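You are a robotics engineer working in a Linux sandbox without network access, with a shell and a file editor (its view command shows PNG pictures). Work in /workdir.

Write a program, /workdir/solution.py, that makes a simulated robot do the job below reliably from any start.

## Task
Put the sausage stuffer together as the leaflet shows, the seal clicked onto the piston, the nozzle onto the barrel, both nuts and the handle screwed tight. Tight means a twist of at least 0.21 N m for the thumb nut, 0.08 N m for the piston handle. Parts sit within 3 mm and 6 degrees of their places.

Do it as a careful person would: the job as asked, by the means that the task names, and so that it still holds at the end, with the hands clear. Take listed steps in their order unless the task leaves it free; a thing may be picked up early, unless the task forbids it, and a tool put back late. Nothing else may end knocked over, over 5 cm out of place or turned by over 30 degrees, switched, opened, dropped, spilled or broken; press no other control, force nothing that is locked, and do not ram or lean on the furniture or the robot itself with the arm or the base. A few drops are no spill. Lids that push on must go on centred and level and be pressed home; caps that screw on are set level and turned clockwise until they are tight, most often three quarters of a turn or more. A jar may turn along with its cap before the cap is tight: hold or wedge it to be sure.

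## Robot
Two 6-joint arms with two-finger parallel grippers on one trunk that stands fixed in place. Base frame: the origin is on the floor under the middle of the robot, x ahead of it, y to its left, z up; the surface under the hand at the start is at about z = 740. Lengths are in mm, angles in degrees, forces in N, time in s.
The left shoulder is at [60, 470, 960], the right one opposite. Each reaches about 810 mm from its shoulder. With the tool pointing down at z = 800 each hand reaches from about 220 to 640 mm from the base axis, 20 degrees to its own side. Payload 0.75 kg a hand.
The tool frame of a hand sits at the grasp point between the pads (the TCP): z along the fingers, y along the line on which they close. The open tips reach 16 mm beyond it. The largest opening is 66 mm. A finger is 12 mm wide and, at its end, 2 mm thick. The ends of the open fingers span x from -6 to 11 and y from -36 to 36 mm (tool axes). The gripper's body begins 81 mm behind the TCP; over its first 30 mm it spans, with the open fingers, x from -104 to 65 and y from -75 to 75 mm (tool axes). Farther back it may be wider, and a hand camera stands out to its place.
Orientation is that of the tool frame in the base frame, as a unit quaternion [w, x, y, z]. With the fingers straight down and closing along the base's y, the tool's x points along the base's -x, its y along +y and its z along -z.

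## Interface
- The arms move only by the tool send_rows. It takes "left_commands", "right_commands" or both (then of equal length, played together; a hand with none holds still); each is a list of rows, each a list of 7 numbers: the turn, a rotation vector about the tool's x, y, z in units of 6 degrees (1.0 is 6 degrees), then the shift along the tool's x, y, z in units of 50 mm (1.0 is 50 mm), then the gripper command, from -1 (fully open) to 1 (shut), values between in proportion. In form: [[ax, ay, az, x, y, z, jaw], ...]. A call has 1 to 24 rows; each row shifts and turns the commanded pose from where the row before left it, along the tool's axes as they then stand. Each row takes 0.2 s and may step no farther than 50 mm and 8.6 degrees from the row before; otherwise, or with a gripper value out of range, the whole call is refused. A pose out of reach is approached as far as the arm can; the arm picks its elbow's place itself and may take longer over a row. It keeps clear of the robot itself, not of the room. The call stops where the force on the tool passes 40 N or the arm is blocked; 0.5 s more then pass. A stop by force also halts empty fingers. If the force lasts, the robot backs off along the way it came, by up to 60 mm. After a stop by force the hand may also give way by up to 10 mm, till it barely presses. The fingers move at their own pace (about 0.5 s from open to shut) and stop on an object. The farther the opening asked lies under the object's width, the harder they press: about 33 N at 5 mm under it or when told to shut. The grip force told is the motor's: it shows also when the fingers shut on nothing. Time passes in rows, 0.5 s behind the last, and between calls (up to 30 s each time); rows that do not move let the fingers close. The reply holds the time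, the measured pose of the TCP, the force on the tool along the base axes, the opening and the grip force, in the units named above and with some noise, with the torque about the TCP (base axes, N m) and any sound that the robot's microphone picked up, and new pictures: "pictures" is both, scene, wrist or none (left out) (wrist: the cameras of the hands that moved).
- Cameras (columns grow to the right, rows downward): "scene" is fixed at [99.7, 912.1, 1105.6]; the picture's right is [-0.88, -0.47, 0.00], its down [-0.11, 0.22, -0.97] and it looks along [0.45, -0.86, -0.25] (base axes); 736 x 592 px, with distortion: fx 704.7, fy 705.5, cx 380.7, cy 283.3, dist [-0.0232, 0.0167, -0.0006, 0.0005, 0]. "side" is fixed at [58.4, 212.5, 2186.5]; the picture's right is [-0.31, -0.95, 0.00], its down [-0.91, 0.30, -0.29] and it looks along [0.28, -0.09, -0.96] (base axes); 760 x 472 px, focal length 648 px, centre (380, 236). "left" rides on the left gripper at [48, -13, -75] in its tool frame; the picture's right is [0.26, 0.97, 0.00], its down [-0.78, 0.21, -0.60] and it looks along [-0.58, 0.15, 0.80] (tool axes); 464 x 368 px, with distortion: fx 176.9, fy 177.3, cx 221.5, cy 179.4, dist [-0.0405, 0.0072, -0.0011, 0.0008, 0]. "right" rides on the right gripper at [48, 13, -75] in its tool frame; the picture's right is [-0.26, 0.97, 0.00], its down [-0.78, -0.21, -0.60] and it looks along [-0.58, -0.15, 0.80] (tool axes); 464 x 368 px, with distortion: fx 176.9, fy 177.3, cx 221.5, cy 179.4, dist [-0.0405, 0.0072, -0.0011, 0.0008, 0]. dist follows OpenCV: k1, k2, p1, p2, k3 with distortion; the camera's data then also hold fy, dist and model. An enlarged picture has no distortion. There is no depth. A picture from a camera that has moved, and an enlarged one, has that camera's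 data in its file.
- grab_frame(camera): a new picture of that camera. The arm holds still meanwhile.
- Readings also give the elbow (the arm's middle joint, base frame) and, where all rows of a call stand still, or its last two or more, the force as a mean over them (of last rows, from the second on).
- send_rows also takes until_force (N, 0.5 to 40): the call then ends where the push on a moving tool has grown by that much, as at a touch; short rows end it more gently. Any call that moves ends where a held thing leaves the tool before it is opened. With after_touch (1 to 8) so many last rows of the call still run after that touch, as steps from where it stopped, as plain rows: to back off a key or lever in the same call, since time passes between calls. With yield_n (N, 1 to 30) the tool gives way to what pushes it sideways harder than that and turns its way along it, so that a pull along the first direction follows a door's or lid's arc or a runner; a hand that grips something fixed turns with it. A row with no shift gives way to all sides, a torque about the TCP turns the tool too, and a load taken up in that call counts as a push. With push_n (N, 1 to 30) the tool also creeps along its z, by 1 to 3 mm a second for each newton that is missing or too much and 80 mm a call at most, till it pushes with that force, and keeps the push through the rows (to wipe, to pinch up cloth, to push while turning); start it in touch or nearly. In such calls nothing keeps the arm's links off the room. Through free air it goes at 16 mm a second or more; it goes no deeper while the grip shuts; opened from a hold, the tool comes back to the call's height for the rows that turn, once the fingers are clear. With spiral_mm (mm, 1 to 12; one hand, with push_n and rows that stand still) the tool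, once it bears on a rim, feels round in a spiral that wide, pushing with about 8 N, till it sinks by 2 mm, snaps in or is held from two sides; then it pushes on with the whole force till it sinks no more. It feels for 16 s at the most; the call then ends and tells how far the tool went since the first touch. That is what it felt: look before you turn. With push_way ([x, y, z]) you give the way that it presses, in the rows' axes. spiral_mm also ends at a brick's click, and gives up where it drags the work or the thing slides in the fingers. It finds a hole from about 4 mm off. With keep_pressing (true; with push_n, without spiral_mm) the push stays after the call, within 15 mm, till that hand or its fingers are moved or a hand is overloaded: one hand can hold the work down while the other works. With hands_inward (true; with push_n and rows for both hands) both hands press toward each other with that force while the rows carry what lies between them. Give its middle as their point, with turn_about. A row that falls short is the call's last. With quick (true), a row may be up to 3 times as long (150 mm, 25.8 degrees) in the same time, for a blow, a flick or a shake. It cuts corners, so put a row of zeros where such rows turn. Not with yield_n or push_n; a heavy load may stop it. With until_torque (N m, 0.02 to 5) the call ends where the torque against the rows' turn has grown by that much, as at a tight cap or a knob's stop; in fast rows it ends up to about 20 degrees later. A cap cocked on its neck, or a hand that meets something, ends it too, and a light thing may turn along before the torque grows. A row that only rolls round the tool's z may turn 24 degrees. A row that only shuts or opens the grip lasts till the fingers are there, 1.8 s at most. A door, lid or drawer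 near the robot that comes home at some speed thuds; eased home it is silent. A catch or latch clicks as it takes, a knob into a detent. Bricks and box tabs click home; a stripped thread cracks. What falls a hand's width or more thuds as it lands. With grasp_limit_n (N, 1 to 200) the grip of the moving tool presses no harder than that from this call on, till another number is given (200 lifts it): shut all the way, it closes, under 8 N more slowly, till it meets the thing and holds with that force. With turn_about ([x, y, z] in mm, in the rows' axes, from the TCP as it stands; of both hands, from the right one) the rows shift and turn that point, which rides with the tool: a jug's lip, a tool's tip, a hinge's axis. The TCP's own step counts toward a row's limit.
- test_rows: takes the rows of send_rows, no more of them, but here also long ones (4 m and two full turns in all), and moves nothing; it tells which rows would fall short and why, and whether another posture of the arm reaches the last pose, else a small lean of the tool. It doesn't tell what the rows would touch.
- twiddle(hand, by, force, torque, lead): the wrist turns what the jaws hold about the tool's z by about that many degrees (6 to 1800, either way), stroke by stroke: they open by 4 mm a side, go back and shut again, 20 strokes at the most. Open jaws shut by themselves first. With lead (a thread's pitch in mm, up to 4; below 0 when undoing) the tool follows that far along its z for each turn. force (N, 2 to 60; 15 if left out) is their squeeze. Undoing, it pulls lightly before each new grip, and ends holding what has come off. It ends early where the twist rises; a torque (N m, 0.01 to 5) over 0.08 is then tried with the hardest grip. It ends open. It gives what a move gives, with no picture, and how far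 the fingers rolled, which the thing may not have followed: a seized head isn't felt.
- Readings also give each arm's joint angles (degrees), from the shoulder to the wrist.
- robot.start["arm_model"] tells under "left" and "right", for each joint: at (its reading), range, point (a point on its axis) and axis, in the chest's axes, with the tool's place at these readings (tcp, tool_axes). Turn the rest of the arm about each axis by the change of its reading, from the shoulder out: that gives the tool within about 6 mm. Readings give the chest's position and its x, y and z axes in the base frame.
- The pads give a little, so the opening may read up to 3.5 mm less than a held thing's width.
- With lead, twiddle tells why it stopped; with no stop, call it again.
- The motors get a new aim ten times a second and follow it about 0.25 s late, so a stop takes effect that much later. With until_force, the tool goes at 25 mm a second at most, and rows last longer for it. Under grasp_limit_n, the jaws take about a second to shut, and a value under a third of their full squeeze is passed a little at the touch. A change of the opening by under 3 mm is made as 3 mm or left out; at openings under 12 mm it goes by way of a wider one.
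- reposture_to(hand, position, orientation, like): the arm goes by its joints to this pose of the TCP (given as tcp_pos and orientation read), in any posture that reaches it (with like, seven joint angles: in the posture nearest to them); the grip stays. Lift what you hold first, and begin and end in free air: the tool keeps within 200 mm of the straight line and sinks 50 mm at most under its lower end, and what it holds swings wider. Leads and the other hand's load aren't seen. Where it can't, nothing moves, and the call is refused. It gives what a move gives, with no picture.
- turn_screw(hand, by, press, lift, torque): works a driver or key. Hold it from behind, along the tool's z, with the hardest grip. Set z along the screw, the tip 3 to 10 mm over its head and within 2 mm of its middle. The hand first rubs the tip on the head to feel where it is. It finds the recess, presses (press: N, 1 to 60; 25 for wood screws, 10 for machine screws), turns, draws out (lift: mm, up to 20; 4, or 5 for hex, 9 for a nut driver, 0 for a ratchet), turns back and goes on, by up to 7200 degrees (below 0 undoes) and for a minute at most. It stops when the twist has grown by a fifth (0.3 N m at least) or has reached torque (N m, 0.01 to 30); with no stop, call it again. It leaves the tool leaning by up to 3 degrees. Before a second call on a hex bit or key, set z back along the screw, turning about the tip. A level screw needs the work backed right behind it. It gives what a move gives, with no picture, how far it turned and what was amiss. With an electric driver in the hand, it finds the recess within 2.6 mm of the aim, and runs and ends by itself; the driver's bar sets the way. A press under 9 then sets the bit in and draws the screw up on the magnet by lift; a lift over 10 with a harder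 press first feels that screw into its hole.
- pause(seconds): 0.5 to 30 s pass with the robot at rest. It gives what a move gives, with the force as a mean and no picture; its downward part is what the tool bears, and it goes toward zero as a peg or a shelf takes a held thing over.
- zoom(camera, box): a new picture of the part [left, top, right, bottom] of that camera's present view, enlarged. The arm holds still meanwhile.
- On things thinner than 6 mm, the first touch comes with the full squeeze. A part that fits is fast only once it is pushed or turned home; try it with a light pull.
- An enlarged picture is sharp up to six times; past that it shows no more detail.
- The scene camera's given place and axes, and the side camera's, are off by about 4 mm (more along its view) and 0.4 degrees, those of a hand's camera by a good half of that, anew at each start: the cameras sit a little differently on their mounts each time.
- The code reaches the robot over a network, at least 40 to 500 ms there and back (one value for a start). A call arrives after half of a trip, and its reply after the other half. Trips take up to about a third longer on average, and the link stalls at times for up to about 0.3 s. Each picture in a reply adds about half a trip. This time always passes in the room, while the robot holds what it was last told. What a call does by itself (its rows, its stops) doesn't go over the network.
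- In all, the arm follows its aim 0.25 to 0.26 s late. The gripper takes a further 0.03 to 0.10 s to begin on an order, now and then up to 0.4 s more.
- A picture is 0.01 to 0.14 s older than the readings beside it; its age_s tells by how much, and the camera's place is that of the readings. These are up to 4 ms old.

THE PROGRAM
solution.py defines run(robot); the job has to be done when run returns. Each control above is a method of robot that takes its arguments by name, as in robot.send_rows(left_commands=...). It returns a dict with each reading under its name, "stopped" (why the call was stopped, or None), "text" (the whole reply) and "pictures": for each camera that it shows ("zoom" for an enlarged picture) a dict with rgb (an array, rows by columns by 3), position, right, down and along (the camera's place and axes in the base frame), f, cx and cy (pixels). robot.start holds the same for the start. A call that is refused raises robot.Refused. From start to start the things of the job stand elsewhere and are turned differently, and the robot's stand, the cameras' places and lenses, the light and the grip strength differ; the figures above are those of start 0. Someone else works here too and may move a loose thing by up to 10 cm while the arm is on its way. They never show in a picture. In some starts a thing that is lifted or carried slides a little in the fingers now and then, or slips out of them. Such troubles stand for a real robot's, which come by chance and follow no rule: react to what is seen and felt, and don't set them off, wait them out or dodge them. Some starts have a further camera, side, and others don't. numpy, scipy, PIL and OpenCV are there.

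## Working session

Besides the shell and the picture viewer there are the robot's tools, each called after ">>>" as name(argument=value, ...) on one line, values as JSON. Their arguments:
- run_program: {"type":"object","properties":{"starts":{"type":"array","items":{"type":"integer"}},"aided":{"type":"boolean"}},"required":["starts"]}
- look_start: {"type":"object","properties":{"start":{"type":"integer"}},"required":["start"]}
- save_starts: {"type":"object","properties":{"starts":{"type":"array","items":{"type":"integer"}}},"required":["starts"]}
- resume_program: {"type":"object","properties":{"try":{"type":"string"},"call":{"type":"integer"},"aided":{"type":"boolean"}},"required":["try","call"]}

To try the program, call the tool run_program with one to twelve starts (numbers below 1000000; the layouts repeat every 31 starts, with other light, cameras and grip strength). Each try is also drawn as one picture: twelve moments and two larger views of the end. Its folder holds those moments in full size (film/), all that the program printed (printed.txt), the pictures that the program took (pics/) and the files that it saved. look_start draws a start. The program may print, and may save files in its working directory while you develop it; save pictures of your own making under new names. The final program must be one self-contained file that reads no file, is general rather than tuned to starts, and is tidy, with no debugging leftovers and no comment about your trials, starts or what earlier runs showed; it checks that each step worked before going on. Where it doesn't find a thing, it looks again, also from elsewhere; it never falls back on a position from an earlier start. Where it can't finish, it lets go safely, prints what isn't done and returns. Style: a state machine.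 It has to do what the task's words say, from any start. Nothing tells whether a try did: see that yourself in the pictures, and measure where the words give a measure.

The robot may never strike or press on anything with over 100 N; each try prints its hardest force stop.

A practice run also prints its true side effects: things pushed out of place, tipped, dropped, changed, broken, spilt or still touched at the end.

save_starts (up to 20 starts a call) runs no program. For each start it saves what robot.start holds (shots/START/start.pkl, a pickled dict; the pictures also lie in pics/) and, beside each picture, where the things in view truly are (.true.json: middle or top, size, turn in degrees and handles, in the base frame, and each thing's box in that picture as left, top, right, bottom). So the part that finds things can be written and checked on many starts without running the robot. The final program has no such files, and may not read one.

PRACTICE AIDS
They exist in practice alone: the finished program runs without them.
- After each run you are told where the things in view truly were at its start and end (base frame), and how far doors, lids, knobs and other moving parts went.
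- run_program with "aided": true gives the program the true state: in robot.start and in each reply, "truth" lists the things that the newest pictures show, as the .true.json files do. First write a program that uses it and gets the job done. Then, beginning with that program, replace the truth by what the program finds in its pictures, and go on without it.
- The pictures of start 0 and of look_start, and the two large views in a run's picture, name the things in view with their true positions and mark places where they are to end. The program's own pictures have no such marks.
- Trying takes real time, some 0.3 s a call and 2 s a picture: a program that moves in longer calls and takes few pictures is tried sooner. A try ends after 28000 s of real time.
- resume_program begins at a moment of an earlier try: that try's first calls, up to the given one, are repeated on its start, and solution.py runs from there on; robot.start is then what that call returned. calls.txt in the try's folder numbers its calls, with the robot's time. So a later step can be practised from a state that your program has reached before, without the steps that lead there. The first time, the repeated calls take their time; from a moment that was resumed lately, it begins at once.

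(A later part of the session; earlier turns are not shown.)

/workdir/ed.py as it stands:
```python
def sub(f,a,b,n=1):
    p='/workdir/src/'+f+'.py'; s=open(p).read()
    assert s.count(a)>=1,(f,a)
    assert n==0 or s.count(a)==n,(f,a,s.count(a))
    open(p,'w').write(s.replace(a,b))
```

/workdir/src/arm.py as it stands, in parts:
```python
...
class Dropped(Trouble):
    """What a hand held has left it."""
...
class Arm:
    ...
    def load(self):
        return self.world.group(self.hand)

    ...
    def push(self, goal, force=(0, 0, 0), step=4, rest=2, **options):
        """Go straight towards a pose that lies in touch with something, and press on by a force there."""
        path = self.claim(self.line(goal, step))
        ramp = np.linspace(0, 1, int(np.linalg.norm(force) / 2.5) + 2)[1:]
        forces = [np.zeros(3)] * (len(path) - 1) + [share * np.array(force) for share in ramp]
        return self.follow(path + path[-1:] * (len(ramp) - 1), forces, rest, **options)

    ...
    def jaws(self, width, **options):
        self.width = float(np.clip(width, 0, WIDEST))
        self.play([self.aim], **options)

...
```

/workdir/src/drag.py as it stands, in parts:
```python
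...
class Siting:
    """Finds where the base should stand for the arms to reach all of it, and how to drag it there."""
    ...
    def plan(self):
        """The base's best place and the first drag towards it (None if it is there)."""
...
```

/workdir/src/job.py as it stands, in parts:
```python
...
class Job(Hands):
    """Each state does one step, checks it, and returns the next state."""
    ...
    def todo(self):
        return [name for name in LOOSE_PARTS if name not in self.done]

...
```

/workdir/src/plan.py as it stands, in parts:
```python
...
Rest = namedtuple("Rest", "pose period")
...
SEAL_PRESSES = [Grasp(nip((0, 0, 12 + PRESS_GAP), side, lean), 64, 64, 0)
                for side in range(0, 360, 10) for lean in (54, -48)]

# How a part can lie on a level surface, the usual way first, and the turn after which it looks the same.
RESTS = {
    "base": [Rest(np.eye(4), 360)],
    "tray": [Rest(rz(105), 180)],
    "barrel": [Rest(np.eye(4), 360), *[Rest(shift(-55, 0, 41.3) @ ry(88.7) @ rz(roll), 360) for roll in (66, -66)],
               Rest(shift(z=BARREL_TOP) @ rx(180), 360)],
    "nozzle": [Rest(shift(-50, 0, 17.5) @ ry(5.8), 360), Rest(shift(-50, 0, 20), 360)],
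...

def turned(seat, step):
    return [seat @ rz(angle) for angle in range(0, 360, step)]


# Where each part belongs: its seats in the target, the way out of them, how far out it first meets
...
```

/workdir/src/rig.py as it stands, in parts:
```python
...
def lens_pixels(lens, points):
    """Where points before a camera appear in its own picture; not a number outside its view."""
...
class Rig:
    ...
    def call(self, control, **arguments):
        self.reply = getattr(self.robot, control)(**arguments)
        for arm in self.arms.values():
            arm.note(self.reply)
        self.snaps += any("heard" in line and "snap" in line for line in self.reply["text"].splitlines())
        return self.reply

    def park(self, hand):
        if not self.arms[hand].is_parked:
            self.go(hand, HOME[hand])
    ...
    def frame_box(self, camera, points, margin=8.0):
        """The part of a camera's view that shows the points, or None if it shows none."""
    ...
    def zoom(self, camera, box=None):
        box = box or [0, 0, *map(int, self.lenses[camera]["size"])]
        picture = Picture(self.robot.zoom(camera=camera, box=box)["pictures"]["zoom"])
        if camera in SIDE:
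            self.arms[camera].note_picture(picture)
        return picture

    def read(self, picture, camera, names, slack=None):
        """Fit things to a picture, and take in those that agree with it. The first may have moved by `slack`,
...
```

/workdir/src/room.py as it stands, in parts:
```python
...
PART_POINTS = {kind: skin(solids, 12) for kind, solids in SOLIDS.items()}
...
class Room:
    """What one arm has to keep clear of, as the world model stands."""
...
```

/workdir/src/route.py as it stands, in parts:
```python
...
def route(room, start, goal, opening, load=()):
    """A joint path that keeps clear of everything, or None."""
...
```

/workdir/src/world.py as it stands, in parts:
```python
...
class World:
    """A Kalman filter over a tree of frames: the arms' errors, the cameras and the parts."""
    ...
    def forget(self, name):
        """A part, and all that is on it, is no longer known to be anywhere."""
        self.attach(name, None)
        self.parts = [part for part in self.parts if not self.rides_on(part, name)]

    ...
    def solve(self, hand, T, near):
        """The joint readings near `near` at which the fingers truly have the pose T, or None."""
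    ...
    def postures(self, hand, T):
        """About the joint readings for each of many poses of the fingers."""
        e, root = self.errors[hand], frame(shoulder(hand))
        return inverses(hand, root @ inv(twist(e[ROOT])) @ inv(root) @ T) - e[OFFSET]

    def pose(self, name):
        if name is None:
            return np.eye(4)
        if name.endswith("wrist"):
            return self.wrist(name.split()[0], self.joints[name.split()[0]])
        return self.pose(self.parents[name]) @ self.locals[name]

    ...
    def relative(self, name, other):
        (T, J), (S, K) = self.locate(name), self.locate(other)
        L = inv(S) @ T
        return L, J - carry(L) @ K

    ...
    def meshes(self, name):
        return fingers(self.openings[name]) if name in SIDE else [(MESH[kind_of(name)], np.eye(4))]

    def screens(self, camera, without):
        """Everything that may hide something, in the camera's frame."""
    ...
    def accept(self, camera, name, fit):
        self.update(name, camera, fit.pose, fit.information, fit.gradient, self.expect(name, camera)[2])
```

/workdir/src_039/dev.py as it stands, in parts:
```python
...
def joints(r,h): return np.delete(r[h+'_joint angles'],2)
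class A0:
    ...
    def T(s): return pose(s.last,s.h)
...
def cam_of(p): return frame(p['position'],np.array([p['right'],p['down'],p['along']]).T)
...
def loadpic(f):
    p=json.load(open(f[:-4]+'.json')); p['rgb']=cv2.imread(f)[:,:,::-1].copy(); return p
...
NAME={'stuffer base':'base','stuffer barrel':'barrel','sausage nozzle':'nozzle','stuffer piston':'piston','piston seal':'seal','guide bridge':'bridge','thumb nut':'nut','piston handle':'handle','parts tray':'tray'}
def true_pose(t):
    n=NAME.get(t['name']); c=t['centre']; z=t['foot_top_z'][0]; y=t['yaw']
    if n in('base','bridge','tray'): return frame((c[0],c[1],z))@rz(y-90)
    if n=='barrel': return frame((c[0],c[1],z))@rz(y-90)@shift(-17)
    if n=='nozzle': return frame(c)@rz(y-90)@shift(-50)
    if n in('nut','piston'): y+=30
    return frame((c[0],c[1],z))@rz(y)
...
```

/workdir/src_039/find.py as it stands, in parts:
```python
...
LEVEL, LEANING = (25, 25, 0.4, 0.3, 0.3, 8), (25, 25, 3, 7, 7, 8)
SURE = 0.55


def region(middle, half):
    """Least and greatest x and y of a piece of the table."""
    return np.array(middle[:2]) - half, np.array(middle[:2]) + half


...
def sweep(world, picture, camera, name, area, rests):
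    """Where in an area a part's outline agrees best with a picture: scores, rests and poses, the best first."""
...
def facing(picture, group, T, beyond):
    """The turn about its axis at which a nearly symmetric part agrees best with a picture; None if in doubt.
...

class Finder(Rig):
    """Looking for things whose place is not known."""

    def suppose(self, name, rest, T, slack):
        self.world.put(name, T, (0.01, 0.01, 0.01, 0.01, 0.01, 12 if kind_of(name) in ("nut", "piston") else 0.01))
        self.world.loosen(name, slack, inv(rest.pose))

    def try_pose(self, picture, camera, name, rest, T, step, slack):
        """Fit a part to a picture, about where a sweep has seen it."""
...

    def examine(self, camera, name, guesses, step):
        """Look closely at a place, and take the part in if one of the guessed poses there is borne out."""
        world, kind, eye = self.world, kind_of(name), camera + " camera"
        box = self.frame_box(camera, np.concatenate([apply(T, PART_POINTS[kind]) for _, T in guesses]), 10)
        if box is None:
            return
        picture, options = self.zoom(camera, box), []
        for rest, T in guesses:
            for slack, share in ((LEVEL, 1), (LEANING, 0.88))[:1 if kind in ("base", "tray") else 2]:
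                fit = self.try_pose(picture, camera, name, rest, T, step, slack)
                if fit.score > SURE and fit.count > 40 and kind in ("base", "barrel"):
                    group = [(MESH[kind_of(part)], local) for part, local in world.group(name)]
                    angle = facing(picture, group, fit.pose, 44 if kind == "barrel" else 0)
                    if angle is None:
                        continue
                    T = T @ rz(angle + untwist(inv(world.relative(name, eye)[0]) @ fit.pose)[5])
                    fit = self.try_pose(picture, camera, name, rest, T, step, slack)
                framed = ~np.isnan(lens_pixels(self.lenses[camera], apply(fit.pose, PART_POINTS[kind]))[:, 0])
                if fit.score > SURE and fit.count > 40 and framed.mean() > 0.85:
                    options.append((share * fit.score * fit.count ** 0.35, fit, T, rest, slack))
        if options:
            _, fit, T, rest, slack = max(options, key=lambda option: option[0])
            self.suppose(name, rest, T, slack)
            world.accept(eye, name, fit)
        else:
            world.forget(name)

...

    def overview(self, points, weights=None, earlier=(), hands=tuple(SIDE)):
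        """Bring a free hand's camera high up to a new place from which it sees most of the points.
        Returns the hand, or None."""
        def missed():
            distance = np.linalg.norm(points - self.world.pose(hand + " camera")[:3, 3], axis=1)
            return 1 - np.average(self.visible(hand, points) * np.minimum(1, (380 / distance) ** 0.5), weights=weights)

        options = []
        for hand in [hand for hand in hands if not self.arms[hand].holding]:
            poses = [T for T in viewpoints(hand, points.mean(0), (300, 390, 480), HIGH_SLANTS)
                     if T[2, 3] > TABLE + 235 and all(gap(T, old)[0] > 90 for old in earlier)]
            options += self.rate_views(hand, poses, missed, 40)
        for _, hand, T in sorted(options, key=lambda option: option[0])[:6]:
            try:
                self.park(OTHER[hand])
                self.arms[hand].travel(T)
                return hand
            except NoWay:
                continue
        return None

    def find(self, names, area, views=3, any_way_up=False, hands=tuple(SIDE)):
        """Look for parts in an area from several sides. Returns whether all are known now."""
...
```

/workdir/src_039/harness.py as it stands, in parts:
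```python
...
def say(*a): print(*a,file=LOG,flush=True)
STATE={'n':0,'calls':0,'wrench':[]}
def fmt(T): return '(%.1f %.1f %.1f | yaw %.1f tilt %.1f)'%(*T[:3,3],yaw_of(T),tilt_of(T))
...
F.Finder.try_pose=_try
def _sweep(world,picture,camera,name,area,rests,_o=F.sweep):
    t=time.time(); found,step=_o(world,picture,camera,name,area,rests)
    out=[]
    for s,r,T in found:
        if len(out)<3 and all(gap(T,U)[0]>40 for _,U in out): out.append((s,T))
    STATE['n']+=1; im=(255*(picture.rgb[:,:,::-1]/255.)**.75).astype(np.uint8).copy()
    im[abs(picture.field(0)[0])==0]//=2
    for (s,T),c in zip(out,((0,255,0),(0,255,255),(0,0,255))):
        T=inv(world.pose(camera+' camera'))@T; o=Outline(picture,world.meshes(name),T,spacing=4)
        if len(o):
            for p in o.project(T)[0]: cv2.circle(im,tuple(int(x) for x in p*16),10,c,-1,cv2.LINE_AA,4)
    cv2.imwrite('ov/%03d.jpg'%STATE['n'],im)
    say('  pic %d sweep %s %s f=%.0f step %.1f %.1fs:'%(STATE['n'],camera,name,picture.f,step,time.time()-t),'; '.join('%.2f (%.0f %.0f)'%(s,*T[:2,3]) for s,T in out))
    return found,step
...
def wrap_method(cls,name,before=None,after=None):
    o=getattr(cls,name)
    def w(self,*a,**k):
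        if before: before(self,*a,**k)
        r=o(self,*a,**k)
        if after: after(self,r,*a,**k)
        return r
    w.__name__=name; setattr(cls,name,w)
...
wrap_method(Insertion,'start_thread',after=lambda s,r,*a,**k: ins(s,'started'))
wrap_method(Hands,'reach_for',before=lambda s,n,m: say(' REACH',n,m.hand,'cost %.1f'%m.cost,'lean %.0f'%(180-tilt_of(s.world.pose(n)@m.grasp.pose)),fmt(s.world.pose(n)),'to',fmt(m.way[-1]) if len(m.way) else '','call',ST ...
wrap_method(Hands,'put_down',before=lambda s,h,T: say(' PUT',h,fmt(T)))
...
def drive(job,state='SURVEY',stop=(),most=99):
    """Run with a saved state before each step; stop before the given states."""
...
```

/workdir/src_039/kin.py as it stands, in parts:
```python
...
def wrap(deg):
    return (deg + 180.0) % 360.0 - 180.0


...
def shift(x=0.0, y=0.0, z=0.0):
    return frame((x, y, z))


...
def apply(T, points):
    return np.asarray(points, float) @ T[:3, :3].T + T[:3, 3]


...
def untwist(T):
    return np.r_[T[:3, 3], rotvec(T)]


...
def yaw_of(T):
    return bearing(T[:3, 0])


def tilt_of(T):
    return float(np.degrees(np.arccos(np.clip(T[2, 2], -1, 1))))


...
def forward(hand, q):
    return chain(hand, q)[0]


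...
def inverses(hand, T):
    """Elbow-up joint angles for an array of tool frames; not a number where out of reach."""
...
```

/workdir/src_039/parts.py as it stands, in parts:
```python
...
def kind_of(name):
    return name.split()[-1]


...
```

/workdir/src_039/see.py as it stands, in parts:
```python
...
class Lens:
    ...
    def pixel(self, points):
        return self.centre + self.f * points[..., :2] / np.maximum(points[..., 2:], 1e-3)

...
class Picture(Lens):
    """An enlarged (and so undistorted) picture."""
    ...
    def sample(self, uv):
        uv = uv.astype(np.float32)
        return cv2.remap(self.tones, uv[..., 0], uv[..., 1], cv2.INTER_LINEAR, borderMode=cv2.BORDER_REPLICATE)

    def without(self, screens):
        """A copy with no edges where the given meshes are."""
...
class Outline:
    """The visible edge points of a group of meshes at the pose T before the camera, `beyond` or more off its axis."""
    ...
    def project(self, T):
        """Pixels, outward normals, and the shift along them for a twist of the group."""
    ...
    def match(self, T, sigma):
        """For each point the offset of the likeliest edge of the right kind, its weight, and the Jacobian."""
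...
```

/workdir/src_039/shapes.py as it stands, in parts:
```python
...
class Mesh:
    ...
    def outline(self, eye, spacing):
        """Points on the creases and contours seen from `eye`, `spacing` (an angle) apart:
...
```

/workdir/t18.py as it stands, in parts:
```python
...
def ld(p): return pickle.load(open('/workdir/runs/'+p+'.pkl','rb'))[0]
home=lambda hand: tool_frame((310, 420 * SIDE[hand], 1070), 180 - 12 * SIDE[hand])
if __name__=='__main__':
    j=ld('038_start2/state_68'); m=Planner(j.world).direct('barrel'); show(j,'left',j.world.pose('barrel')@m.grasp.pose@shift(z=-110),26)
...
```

```bash
cd /workdir; python3 - <<'E'
import re,glob,collections,pickle,sys
sys.path.insert(0,'src')
from dev import *
L=pickle.load(open('layouts.pkl','rb'))
R=collections.defaultdict(list);Fa=collections.defaultdict(list)
for d in sorted(glob.glob('runs/03[89]_start*')):
    s=int(d.split('start')[1]); best={}
    for l in open(d+'/log.txt'):
        if l.startswith('STATE BASE'): break
        m=re.match(r'  pic \d+ try (\w+) (.*) tilt(\d+) (\w+) f=(\d+) score ([-\d.]+) n(\d+) s\S+ \((\S+) (\S+) (\S+)',l)
        if m:
            k=m[2].split()[-1]; p=np.array([float(m[8]),float(m[9])])
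            ts=[true_pose(t) for n,v in L[s%31].items() if NAME.get(n)==k for t in v]
            ok=min(np.linalg.norm(T[:2,3]-p) for T in ts)<22
            if ok: best[m[2]]=max(best.get(m[2],0),float(m[6]))
            else: Fa[k].append(float(m[6]))
    for n,v in best.items(): R[n.split()[-1]].append(v)
for k in R: print(k,'true',np.sort(R[k])[:8],'med %.2f'%np.median(R[k]),'false',np.sort(Fa[k])[::-1][:6])
E
sed -n 40,103p src/shapes.py
```

```text
base true [0.76 0.8  0.8  0.81 0.82 0.82 0.84 0.84] med 0.84 false [0.78 0.77 0.76 0.23 0.2  0.18]
tray true [0.62 0.65 0.68 0.69 0.69 0.69 0.7  0.71] med 0.76 false [0.53 0.52 0.47 0.39 0.2 ]
barrel true [0.78 0.83 0.83 0.86 0.86 0.88 0.89 0.93] med 0.94 false [0.83 0.82 0.71 0.71 0.71 0.7 ]
nozzle true [0.82 0.91 0.98 0.98 1.   1.02 1.12 1.13] med 1.13 false []
nut true [0.75 0.9  0.91 0.91 0.91 0.92 0.94 0.95] med 1.04 false [0.42 0.41 0.33 0.33 0.33 0.33]
piston true [0.65 0.74 0.74 0.8  0.81 0.82 0.86 0.86] med 0.89 false [0.15 0.14]
bridge true [0.96 0.97 0.98 1.   1.   1.   1.01 1.01] med 1.01 false [0.63 0.59]
seal true [0.92 0.92 0.93 0.94 0.94 0.95 0.96 0.96] med 0.96 false []
handle true [0.7  0.73 0.75 0.78 0.79 0.84 0.85 0.87] med 0.88 false [0.29 0.28 0.24 0.23 0.23 0.22]
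    def __init__(self, *lofts):
        triangles, edges, colours, surface = [], [], [], []
        for rings, colour in lofts:
            a, d = rings[:-1], rings[1:]
            b, c = np.roll(a, -1, 1), np.roll(d, -1, 1)
            normal = np.cross(c - a, d - b)
            normal /= np.linalg.norm(normal, axis=-1, keepdims=True) + 1e-12
            for corners in ((a, b, c), (a, c, d)):
                triangles.append(np.stack(corners, 2).reshape(-1, 3, 3))
                colours.append(np.full(len(triangles[-1]), colour))
            closed = np.allclose(rings[0], rings[-1])
            rim = np.stack([a, b, normal, np.roll(normal, 1, 0)], 2)[0 if closed else 1:]
            seam = np.stack([a, d, normal, np.roll(normal, 1, 1)], 2)
            if colour != HIDDEN:
                for group in (rim, seam):
                    edges.append(group.reshape(-1, 4, 3))
                    surface.append(np.full(len(edges[-1]), colour))
        triangles, colours = np.concatenate(triangles), np.concatenate(colours)
        normal = np.cross(triangles[:, 1] - triangles[:, 0], triangles[:, 2] - triangles[:, 0])
        keep = np.linalg.norm(normal, axis=1) > 1e-6
        self.triangles, self.normals, self.colours = triangles[keep], normal[keep], colours[keep]
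        edges = np.concatenate(edges) if edges else np.zeros((0, 4, 3))
        surface = np.concatenate(surface) if surface else np.zeros(0, int)
        bend = np.einsum("ij,ij->i", edges[:, 2], edges[:, 3])
        keep = ((np.linalg.norm(edges[:, 1] - edges[:, 0], axis=1) > 1e-6) & (bend < 0.99999)
                & (np.linalg.norm(edges[:, 2:], axis=2).min(1) > 0.5))
        self.edges, self.edge_colours, self.sharp = edges[keep], surface[keep], bend[keep] < 0.8
        corners = self.triangles.reshape(-1, 3)
        self.low, self.high = corners.min(0), corners.max(0)
        self.middle = (self.low + self.high) / 2
        self.radius = float(np.linalg.norm(corners - self.middle, axis=1).max())

    def outline(self, eye, spacing):
        """Points on the creases and contours seen from `eye`, `spacing` (an angle) apart:
        their places, tangents, outward directions, colours and whether they are contours."""
        a, b, n1, n2 = self.edges.transpose(1, 0, 2)
        view = eye - (a + b) / 2
        front1, front2 = np.einsum("ij,ij->i", n1, view) > 0, np.einsum("ij,ij->i", n2, view) > 0
        contour = front1 != front2
        shown = np.flatnonzero(contour | (self.sharp & front1))
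        view = view[shown]
        span = np.linalg.norm(np.cross((b - a)[shown], view), axis=1) / np.einsum("ij,ij->i", view, view)
        span = np.minimum(span, 2.0)
        end = np.cumsum(span)
        at = np.arange(spacing / 2, end[-1] if len(end) else 0, spacing)
        k = np.searchsorted(end, at)
        i = shown[k]
        points = b[i] + (a[i] - b[i]) * ((end[k] - at) / span[k])[:, None]
        return points, unit(b[i] - a[i]), unit(n1[i] + n2[i] + 1e-9), self.edge_colours[i], contour[i]

    def hides(self, eye, points):
        """Which of the points lie behind this solid for the eye."""
        rays = points - eye
        along = np.clip((rays @ (self.middle - eye)) / np.einsum("ij,ij->i", rays, rays), 0, 1)
        near = np.flatnonzero(np.linalg.norm(eye + along[:, None] * rays - self.middle, axis=1) < self.radius)
        hidden = np.zeros(len(points), bool)
        corners = self.triangles - eye
        corners = corners[np.einsum("ij,ij->i", self.normals, corners[:, 0]) < -1e-6]
        if len(near) and len(corners):
            M = np.linalg.inv(corners.transpose(0, 2, 1)).astype(np.float32)
            r = rays[near].T.astype(np.float32)
            u, v, w = M[:, 0] @ r, M[:, 1] @ r, M[:, 2] @ r
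            hidden[near] = ((np.minimum(np.minimum(u, v), w) >= 0) & (u + v + w > 1)).any(0)
        return hidden
```

```bash
cd /workdir; cat > t25.py <<'E'
import sys; sys.path.insert(0,'/workdir/src')
import os,glob; os.makedirs('/tmp/off',exist_ok=True); os.chdir('/tmp/off')
from harness import *
L=pickle.load(open('/workdir/layouts.pkl','rb'))
out={k:[] for k in ('bridge','seal','base','handle','nut','nozzle','wood')}
for d in sorted(glob.glob('/workdir/runs/039_start*')):
    s=int(d.split('start')[1]); lim=int([l for l in open(d+'/log.txt') if l.startswith('SAVED')][1].split()[1])
    for f in sorted(glob.glob(d+'/pics/*zoom*.png')):
        if int(os.path.basename(f).split('_')[0])>lim: continue
        dd=loadpic(f); C=cam_of(dd); p=Picture(dd)
        for n,ts in L[s%31].items():
            k=NAME.get(n)
            if k in out:
                T=inv(C)@true_pose(ts[0]); uv=p.pixel(apply(T,MESH[k].middle))
                if T[2,3]<50 or (abs(uv-p.size/2)>p.size*.4).any() or MESH[k].radius*p.f/T[2,3]<30: continue
                fit=Fit(p,[(MESH[k],np.eye(4))],T,np.diag(np.square([12,12,10,2,2,3.])))
                if fit.score>.7 and fit.count>40:
                    o=Outline(p,[(MESH[k],np.eye(4))],fit.pose); uv,nn,_=o.project(fit.pose); m=o.contour&(o.colours!=STEEL)
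                    if m.sum()<10: continue
                    t=p.sample((uv-2.5*nn)[m][None])[0]; w=p.sample((uv+5*nn)[m][None])[0]
                    out[k].append((np.median(t[:,0]/t[:,1]),np.median(t.mean(1)/w.mean(1))))
                    out['wood'].append((np.percentile(w[:,0]/w[:,1],60),0)) if k=='base' else 0
for k,v in out.items():
    v=np.array(v); print(k,len(v),np.percentile(v[:,0],[0,10,50,90,100]),np.percentile(v[:,1],[0,10,50,90,100]))
E
python3 t25.py
```

```text
bridge 82 [1.06 1.29 1.63 1.87 1.93] [0.71 0.74 0.8  0.97 1.24]
seal 44 [1.42 1.5  1.63 1.67 1.72] [0.71 0.79 0.85 0.94 1.01]
base 75 [1.37 1.61 1.72 1.77 1.86] [0.73 0.81 0.88 0.96 1.04]
handle 37 [0.99 1.02 1.04 1.09 1.16] [0.54 0.65 0.69 0.74 0.81]
nut 12 [0.97 1.   1.02 1.04 1.04] [0.62 0.66 0.68 0.73 0.75]
nozzle 78 [0.99 1.   1.02 1.03 1.04] [1.15 1.25 1.32 1.37 1.4 ]
wood 75 [1.16 1.18 1.21 1.23 1.63] [0. 0. 0. 0. 0.]
```

```bash
cd /workdir; python3 - <<'E'
from ed import sub
s=open('src/find.py').read()
a=s.index('    def examine('); b=s.index('    def overview(')
s=s[:a]+'''    def bear_out(self, picture, camera, name, rest, T, step, slack):
        """A sighting of a part at about a guessed pose, or None if the picture doesn't show it there."""
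        world, kind = self.world, kind_of(name)
        fit = self.try_pose(picture, camera, name, rest, T, step, slack)
        if fit.score > SURE and fit.count > 40 and kind in ("base", "barrel"):
            group = [(MESH[kind_of(part)], local) for part, local in world.group(name)]
            angle = facing(picture, group, fit.pose, 44 if kind == "barrel" else 0)
            if angle is None:
                return None
            T = T @ rz(angle + untwist(inv(world.relative(name, camera + " camera")[0]) @ fit.pose)[5])
            fit = self.try_pose(picture, camera, name, rest, T, step, slack)
        framed = ~np.isnan(lens_pixels(self.lenses[camera], apply(fit.pose, PART_POINTS[kind]))[:, 0])
        if fit.score < SURE or fit.count <= 40 or framed.mean() < 0.85:
            return None
        if kind in ("bridge", "seal") and fit.score < CERTAIN and not is_red(picture, world.meshes(name), fit.pose):
            return None
        return Sighting((1 if slack is LEVEL else 0.88) * fit.score * fit.count ** 0.35, fit, rest, T, slack)

    def examine(self, camera, name, guesses, step, rests):
        """Look closely at a place where a part may be, in one of the guessed poses. Returns the sightings."""
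        world, kind = self.world, kind_of(name)
        box = self.frame_box(camera, np.concatenate([apply(T, PART_POINTS[kind]) for _, T in guesses]), 10)
        if box is None:
            return []
        picture, (rest, T) = self.zoom(camera, box), guesses[0]
        if len(rests) > 1:
            near = region((T @ inv(rest.pose))[:3, 3], 10 + MESH[kind].radius / 3)
            unscreened = picture.without(world.screens(camera + " camera", name))
            guesses = guesses + best_guesses(sweep(world, unscreened, camera, name, near, rests)[0], 2)
        sightings = [self.bear_out(picture, camera, name, rest, T, step, slack) for rest, T in guesses
                     for slack in ((LEVEL,) if kind in ("base", "tray") else (LEVEL, LEANING))]
        world.forget(name)
        return [sighting for sighting in sightings if sighting]

    def scan(self, camera, names, area, points, any_way_up):
        """Look for parts in an area with a camera from where it is; `points` have to be in the picture."""
        world, eye, box = self.world, camera + " camera", self.frame_box(camera, points, 12)
        if box is None:
            return
        picture = self.zoom(camera, box)
        for name in names:
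            mesh, rests = MESH[kind_of(name)], RESTS[kind_of(name)][:None if any_way_up or name == "nozzle" else 1]
            found, step = sweep(world, picture.without(world.screens(eye, name)), camera, name, area, rests)
            found, sightings = [option for option in found if option[0] > 0.3], []
            for _ in range(2):
                if found and all(sighting.fit.score < CERTAIN for sighting in sightings):
                    middles = np.array([apply(T, mesh.middle) for _, _, T in found])
                    here = np.linalg.norm(middles - middles[0], axis=1) < 10 + min(mesh.radius / 3, 20)
                    guesses = best_guesses([option for option, near in zip(found, here) if near], 1)
                    sightings += self.examine(camera, name, guesses, step, rests)
                    found = [option for option, near in zip(found, here) if not near]
            if sightings:
                best = max(sightings, key=lambda sighting: sighting.merit)
                self.suppose(name, best.rest, best.guess, best.slack)
                world.accept(eye, name, best.fit)

'''+s[b:]
open('src/find.py','w').write(s)
sub('find','SURE = 0.55\n','SURE, CERTAIN = 0.55, 0.75\nSighting = namedtuple("Sighting", "merit fit rest guess slack")\n')
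sub('find','''class Finder(''','''def best_guesses(found, most):
    """The leading results of a sweep, at most so many for each rest."""
    guesses = {}
    for score, rest, T in found:
        if score > 0.75 * found[0][0]:
            guesses.setdefault(id(rest), []).append((rest, T))
    return [guess for alike in guesses.values() for guess in alike[:most]]


def is_red(picture, group, T):
    """Whether a picture is red just inside an outline."""
    pixels, normals, _ = Outline(picture, group, T).project(T)
    tones = picture.sample((pixels - 2.5 * normals)[None])[0]
    return np.percentile(tones[:, 0] / tones[:, 1], 70) > 1.35


class Finder(''')
sub('job','''        for arm in self.arms.values():
            if not arm.holding and arm.width < 1:
                arm.jaws(arm.opening + 10)
        self.world.screwing = None
        for hand, arm in self.arms.items():
            arm.push(arm.pose)
''','''        for arm in self.arms.values():
            arm.push(arm.pose)
            if not arm.holding and arm.width < 1:
                arm.jaws(arm.opening + 10)
        self.world.screwing = None
        for hand, arm in self.arms.items():
''')
sub('plan','''# How a part can lie''','''

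def lying(kind, R, period=360):
    """The rest of a part that is turned by R, with its middle over the origin."""
    x, y, _ = apply(R, MESH[kind].middle)
    return Rest(shift(-x, -y, -apply(R, MESH[kind].triangles)[..., 2].min()) @ R, period)


# How a part can lie''')
s=open('src/plan.py').read()
a=s.index('    "barrel": [Rest(np.eye(4), 360)'); b=s.index('}\n\n\ndef turned')
s=s[:a]+'''    "barrel": [Rest(np.eye(4), 360), *[lying("barrel", ry(88.7) @ rz(roll)) for roll in (66, -66)],
               lying("barrel", rx(180))],
    "nozzle": [lying("nozzle", ry(5.8)), Rest(shift(-50, 0, 20), 360), lying("nozzle", ry(-90), 1)],
    "seal": [Rest(np.eye(4), 1)],
    "piston": [Rest(np.eye(4), 60), lying("piston", ry(100))],
    "bridge": [Rest(np.eye(4), 180), lying("bridge", ry(90), 180)],
    "nut": [Rest(np.eye(4), 60), *[lying("nut", ry(tilt) @ rz(30)) for tilt in (90, 58)], lying("nut", rx(180), 60)],
    "handle": [Rest(np.eye(4), 180), lying("handle", rx(90)), lying("handle", rx(180), 180)],
'''+s[b:]
s=s.replace('for lean in (54, -48)]\n\n\n\ndef lying','for lean in (54, -48)]\n\n\ndef lying')
open('src/plan.py','w').write(s)
sub('harness','''def _sweep(''','''def _sweep(''')
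E
cat > t26.py <<'E'
exec(open('/workdir/t18.py').read().split("if __name__")[0])
for k,v in RESTS.items(): print(k,[np.round(r.pose[:3,3],1) for r in v])
import glob
j=ld('039_start33/state_425'); W=j.world; W.screwing=None
cam='right'
for f in ('431','436','441','447'):
    d=loadpic('/workdir/runs/039_start33/pics/%s_zoom.png'%f); print(f,d['f'],np.round(d['position']))
E
python3 t26.py; sed -n 426,450p runs/039_start33/calls.txt | tr '\n' ';'
```

```text
base [array([0., 0., 0.])]
tray [array([0., 0., 0.])]
barrel [array([0., 0., 0.]), array([-55.1, -14.4,  40. ]), array([-55.1,  14.4,  40. ]), array([-15.8,   0. , 110. ])]
nozzle [array([-49.7,   0. ,  17.6]), array([-50.,   0.,  20.]), array([-0.,  0.,  0.])]
seal [array([0., 0., 0.])]
piston [array([0., 0., 0.]), array([-90.6,   0. ,  38.3])]
bridge [array([0., 0., 0.]), array([-7.,  0., 17.])]
nut [array([0., 0., 0.]), array([-9.9,  0. , 14.5]), array([-8.4,  0. ,  8.6]), array([ 0. ,  0. , 19.7])]
handle [array([0., 0., 0.]), array([ 0., 15., 13.]), array([ 0.,  0., 30.])]
431 513.7 [ 107.  -19. 1106.]
436 185.0 [ 408.  -31. 1040.]
441 172.1 [ 410.  -29. 1032.]
447 185.4 [ 410.  -30. 1011.]
426 631.3 s send_rows;427 632.3 s send_rows;428 633.5 s send_rows;429 637.3 s send_rows;430 637.4 s zoom;431 643.4 s send_rows;432 644.4 s send_rows;433 644.4 s zoom;434 644.9 s zoom;435 645.2 s zoom;436 648.8 s send_rows;437 648.9 s zoom;438 649.8 s zoom;439 650.1 s zoom;440 654.0 s send_rows;441 654.0 s zoom;442 654.5 s zoom;443 654.8 s zoom;444 657.6 s send_rows;445 657.7 s zoom;446 658.1 s zoom;447 658.3 s zoom;448 663.4 s send_rows;449 663.4 s zoom;450 663.8 s zoom;
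```

```bash
cd /workdir; python3 - <<'E'
from ed import sub
sub('plan',', Rest(shift(-50, 0, 20), 360), lying("nozzle", ry(-90), 1)]',', Rest(shift(-50, 0, 20), 360)]')
sub('plan','''[Rest(np.eye(4), 180), lying("bridge", ry(90), 180)]''','[Rest(np.eye(4), 180)]')
E
for d in $(grep -l "Dropped" runs/0*/log.txt); do echo $d; grep -B9 -A22 "TROUBLE.*Dropped" $d | grep -v "^  pic.*[0-9]:\|SAVED\|   at " | cut -c1-200 | grep -v " try " | head -12; done
```

```text
runs/039_start33/log.txt
STATE NUT clock 600 real 1005
 REACH first nut left cost 5.2 lean 0 (235.7 348.7 744.0 | yaw 43.6 tilt 0.1) to (376.1 15.8 904.2 | yaw 134.0 tilt 0.1) call 408
  gripped tool (234.6 348.8 764.1 | yaw 13.3 tilt 179.5) open 27.1 F [ 1.4 -0.2  0.2] M [ 0.01  0.02 -0.02] call 422
  call 425 send_rows stopped in row 18 (left hand): the held thing left the tool; the commanded pose is now the measured one stopped in row 18 (left hand): the held thing left the tool; the commanded 
TROUBLE NUT Dropped('the first nut slipped out of the left hand') call 425
STATE RECOVER clock 630 real 1051
  pic 284 sweep right first nut f=341 step 3.2 0.4s: 0.73 (349 221); 0.42 (453 153); 0.32 (275 171)
  pic 293 sweep right first nut f=399 step 2.8 0.8s: 0.76 (336 215); 0.60 (247 223); 0.45 (476 163)
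runs/039_start6/log.txt
STATE NOZZLE clock 289 real 469
 REACH nozzle left cost 0.2 lean 0 (314.6 116.0 764.0 | yaw 174.8 tilt 0.1) to (358.5 1.6 781.0 | yaw 72.7 tilt 0.1) call 187
  gripped tool (270.2 120.2 768.5 | yaw 174.4 tilt 179.9) open 17.8 F [-0.4 -0.6  2.9] M [-0.05 -0.04 -0.01] call 199
  call 202 send_rows stopped in row 9 (left hand): the held thing left the tool; the commanded pose is now the measured one stopped in row 9 (left hand): the held thing left the tool; the commanded po
TROUBLE NOZZLE Dropped('the nozzle slipped out of the left hand') call 202
STATE RECOVER clock 309 real 498
  pic 198 sweep right nozzle f=385 step 5.7 0.3s: 1.36 (365 76); 1.05 (287 138); 0.98 (240 54)
STATE NOZZLE clock 324 real 532
 REACH nozzle left cost 0.3 lean 0 (363.1 74.7 764.0 | yaw 144.6 tilt 0.1) to (359.5 1.9 781.0 | yaw 72.8 tilt 0.1) call 217
  gripped tool (328.3 100.6 767.2 | yaw 144.6 tilt 179.8) open 17.1 F [ 0.4 -0.3  4.6] M [0.08 0.09 0.06] call 231
runs/039_start7/log.txt
STATE NOZZLE clock 158 real 266
 REACH nozzle left cost 0.9 lean 33 (438.9 235.9 764.0 | yaw 178.1 tilt 0.0) to (412.8 -16.0 781.0 | yaw 30.1 tilt 15.1) call 110
  gripped tool (387.3 237.1 767.1 | yaw -10.2 tilt 146.9) open 18.3 F [-0.9  1.1  1. ] M [-0.03 -0.02 -0.02] call 120
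  call 123 send_rows stopped in row 7 (left hand): the held thing left the tool; the commanded pose is now the measured one heard: thud / stopped in row 7 (left hand): the held thing left the tool; th
TROUBLE NOZZLE Dropped('the nozzle slipped out of the left hand') call 123
STATE RECOVER clock 178 real 293
  pic 69 sweep left nozzle f=337 step 6.5 0.4s: 0.80 (456 299); 0.73 (283 192); 0.61 (388 183)
STATE NOZZLE clock 193 real 322
 REACH nozzle left cost 3.0 lean 36 (454.4 300.3 761.5 | yaw -159.0 tilt 5.7) to (413.2 -15.6 781.1 | yaw 30.1 tilt 30.1) call 138
  gripped tool (404.8 279.5 763.9 | yaw 21.3 tilt 144.1) open 17.2 F [-0.7  0.2  1.1] M [0.03 0.02 0.02] call 148
```

```bash
cd /workdir; cat >> src/harness.py <<'E'

DROPS={}
def plan_drops(robot,count,names=None):
    rng=np.random.default_rng(int(abs(sum(robot.start['left_tcp_pos'])*10+sum(robot.start['pictures']['scene']['position'])*1000)))
    for n in rng.permutation(names or list(LOOSE_PARTS))[:count]: DROPS[str(n)]=rng.uniform(.15,.8)
    say('DROPS',DROPS)
def _follow(self,path,forces=None,rest=1,_o=Arm.follow,**k):
    n=self.holding
    if n in DROPS and sys._getframe(1).f_code.co_name=='travel':
        P=np.array([forward(self.hand,q)[:3,3] for q in path]); d=np.linalg.norm(P[:,:2]-P[0,:2],axis=1)
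        if d[-1]>80:
            i=int(np.argmax(d>DROPS.pop(n)*d[-1]))
            _o(self,path[:i+1],None,0); say('DROPPING',n,fmt(self.world.pose(n)),'call',STATE['calls'])
            self.holding=None; self.jaws(self.opening+25); self.jaws(0); self.world.forget(n)
            raise Dropped('the %s was let fall'%n)
    return _o(self,path,forces,rest,**k)
Arm.follow=_follow
wrap_method(Arm,'make_way',after=lambda s,r: r and say('  MADE WAY',s.hand,' > '.join(f.name for f in traceback.extract_stack()[-7:-2] if f.name!='w')))
wrap_method(Job,'recover',after=lambda s,r: say(' RECOVERED',r,'; '.join(n+fmt(s.world.pose(n)) for n in s.todo if n in s.world.parts and (tilt_of(s.world.pose(n))>3 or n==s.todo[0]))))
E
cat > t23.py <<'E'
exec(open('/workdir/t18.py').read().split("if __name__")[0])
for p in ('039_start5/state_813','039_start19/state_164','039_start22/state_313','039_start22/state_316'):
    j=ld(p); W=j.world; W.screwing=None; out=[]
    for h in ('left','right','left'):
        a=j.arms[h]; q=W.solve(h,HOME[h],W.postures(h,HOME[h])); r=route(Room(W,h),a.q,q,a.opening,a.load)
        out.append((h,r is not None))
        if r: W.joints[h]=a.q=q
    print(p,out)
E
python3 t23.py; cat t24.py; ls t*.py | tr '\n' ' '
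```

```text
039_start5/state_813 [('left', False), ('right', True), ('left', True)]
039_start19/state_164 [('left', False), ('right', True), ('left', True)]
039_start22/state_313 [('left', False), ('right', True), ('left', True)]
039_start22/state_316 [('left', False), ('right', True), ('left', True)]
exec(open('/workdir/t18.py').read().split("if __name__")[0])
import glob
f=sorted(int(x.split('_')[-1][:-4]) for x in glob.glob('/workdir/runs/039_start66/state_*'))[1]
j=ld('039_start66/state_%d'%f); compare(j,66); S=Siting(j.world)
for n in j.world.parts: print(n,fmt(j.world.pose(n)))
rough,spent,middle,facing,first=S.candidates(); print(len(rough),S.takers)
for k in np.argsort(rough)[:8]: print(np.round([rough[k],spent[k],middle[k].real,middle[k].imag,np.degrees(np.angle(facing[k]))],1),np.round(first[k],1))
o=Siting.true_cost; od=Siting.drag
def tc(s,B,l):
    c=o(s,B,l); print('  true',fmt(B),c); return c
n=[0,0]
def dr(s,*a):
    d=od(s,*a); n[bool(d)]+=1; return d
Siting.true_cost=tc; Siting.drag=dr
print(S.plan()[:1],n)
t1.py t10.py t11.py t12.py t13.py t14.py t15.py t16.py t17.py t18.py t19.py t2.py t20.py t21.py t22.py t23.py t24.py t25.py t26.py t3.py t4.py t5.py t6.py t7.py t8.py t9.py 
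```

```bash
cd /workdir; cat > t27.py <<'E'
exec(open('/workdir/t18.py').read().split("if __name__")[0])
L=pickle.load(open('/workdir/layouts.pkl','rb'))
def world_of(s):
    W=World()
    for h in SIDE: W.joints[h]=inverses(h,HOME[h]); W.openings[h]=66
    for n,ts in L[s].items():
        if n not in NAME: continue
        k=NAME[n]; ts=sorted([t for t in ts if t['centre'][0]<560 or k!='tray'],key=lambda t:-t['centre'][1])
        for i,t in enumerate(ts):
            name=k if k not in('nut','tray') else (('left ','right ') if k=='tray' else ('first ','second '))[i]+k
            T=true_pose(t)
            if k=='tray':
                T[2,3]=740
                if abs(wrap(yaw_of(T)-105))>90: T=T@rz(180)
            W.put(name,T,(.3,)*6)
    return W
if __name__=='__main__':
  for s in range(int(sys.argv[1]),31,int(sys.argv[2])):
    W=world_of(s); t=time.time()
    c,goal,drag=Siting(W).plan()
    print(s,'cost %.1f'%c,goal is not None and fmt(goal),'drag' if drag else '','%.0fs'%(time.time()-t),flush=True)
E
(python3 t27.py 0 2 > /tmp/a0.txt 2>&1 & python3 t27.py 1 2 > /tmp/a1.txt 2>&1; wait); sort -n /tmp/a0.txt /tmp/a1.txt
```

```text
0 cost 12.9 (409.3 -55.8 740.0 | yaw 45.9 tilt 0.0) drag 2s
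1 cost 15.7 (378.9 -46.4 740.0 | yaw 38.5 tilt 0.0) drag 2s
2 cost 18.3 (392.5 -34.8 740.0 | yaw -141.6 tilt 0.0) drag 2s
3 cost 23.1 (364.9 -115.4 740.0 | yaw 107.0 tilt 0.0) drag 5s
4 cost 18.9 (392.6 -40.2 740.0 | yaw -176.9 tilt 0.0) drag 2s
5 cost 18.6 (391.8 -51.1 740.0 | yaw -173.8 tilt 0.0) drag 3s
6 cost 17.7 (338.2 -55.8 740.0 | yaw 74.5 tilt 0.0) drag 2s
7 cost 14.3 (375.1 -36.1 740.0 | yaw 18.7 tilt 0.0) drag 2s
8 cost 17.6 (390.6 -51.2 740.0 | yaw -150.3 tilt 0.0) drag 2s
9 cost 23.2 (338.8 -15.5 740.0 | yaw 129.1 tilt 0.0) drag 2s
10 cost 16.0 (296.9 -9.3 740.0 | yaw -11.8 tilt 0.0) drag 2s
11 cost 19.2 (321.2 1.7 740.0 | yaw -2.7 tilt 0.0) drag 3s
12 cost 18.3 (336.0 -22.2 740.0 | yaw 120.2 tilt 0.0) drag 3s
13 cost 20.1 (398.6 -60.3 740.0 | yaw -149.2 tilt 0.0) drag 3s
14 cost 15.2 (395.1 -56.3 740.0 | yaw -177.2 tilt 0.0) drag 1s
15 cost 18.7 (380.1 -49.4 740.0 | yaw 32.4 tilt 0.0) drag 2s
16 cost 42.3 (382.2 60.2 740.0 | yaw -11.9 tilt 0.0) drag 8s
17 cost 29.9 (341.0 -31.4 740.0 | yaw 12.9 tilt 0.0) drag 5s
18 cost 26.2 (326.4 86.2 740.0 | yaw 0.2 tilt 0.0) drag 8s
19 cost 25.7 (363.0 133.6 740.0 | yaw -58.7 tilt 0.0) drag 3s
20 cost 28.9 (360.0 -15.1 740.0 | yaw 69.1 tilt 0.0) drag 6s
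21 cost 15.8 (343.3 -70.6 740.0 | yaw 52.9 tilt 0.0) drag 2s
22 cost 24.6 (263.1 6.9 740.0 | yaw -5.5 tilt 0.0) drag 5s
23 cost 20.0 (368.9 -50.4 740.0 | yaw 65.8 tilt 0.0) drag 4s
24 cost 21.5 (362.0 10.0 740.0 | yaw -142.0 tilt 0.0)  6s
25 cost 25.8 (333.1 -43.1 740.0 | yaw 78.5 tilt 0.0) drag 7s
26 cost 14.3 (399.7 -48.1 740.0 | yaw -158.5 tilt 0.0) drag 2s
27 cost 16.2 (303.9 -76.5 740.0 | yaw -110.7 tilt 0.0) drag 3s
28 cost 26.6 (354.9 55.1 740.0 | yaw 20.9 tilt 0.0) drag 6s
29 cost 28.4 (423.6 -126.5 740.0 | yaw 80.2 tilt 0.0) drag 4s
30 cost 38.6 (320.7 70.2 740.0 | yaw -31.4 tilt 0.0) drag 6s
```

```bash
cd /workdir; cat > solution.py <<'E'
import sys; sys.path.insert(0,'/workdir/src')
from harness import *
def run(robot):
    plan_drops(robot,2); job=Job(robot); drive(job,most=6)
E
cat > rep.sh <<'E'
#!/bin/bash
# rep.sh NNN : short report of a batch
for d in runs/$1_start*; do echo "== $d $(grep ^DROPS $d/log.txt | sed 's/\.\([0-9][0-9]\)[0-9]*/.\1/g')"; grep "^TROUBLE\|^ SHUN\|^END\|DROPPING\|RECOVERED\|MADE WAY\|Traceback\|Error" $d/log.txt | cut -c1-${2:-170}; done
E
chmod +x rep.sh
```

```text
(no output)
```

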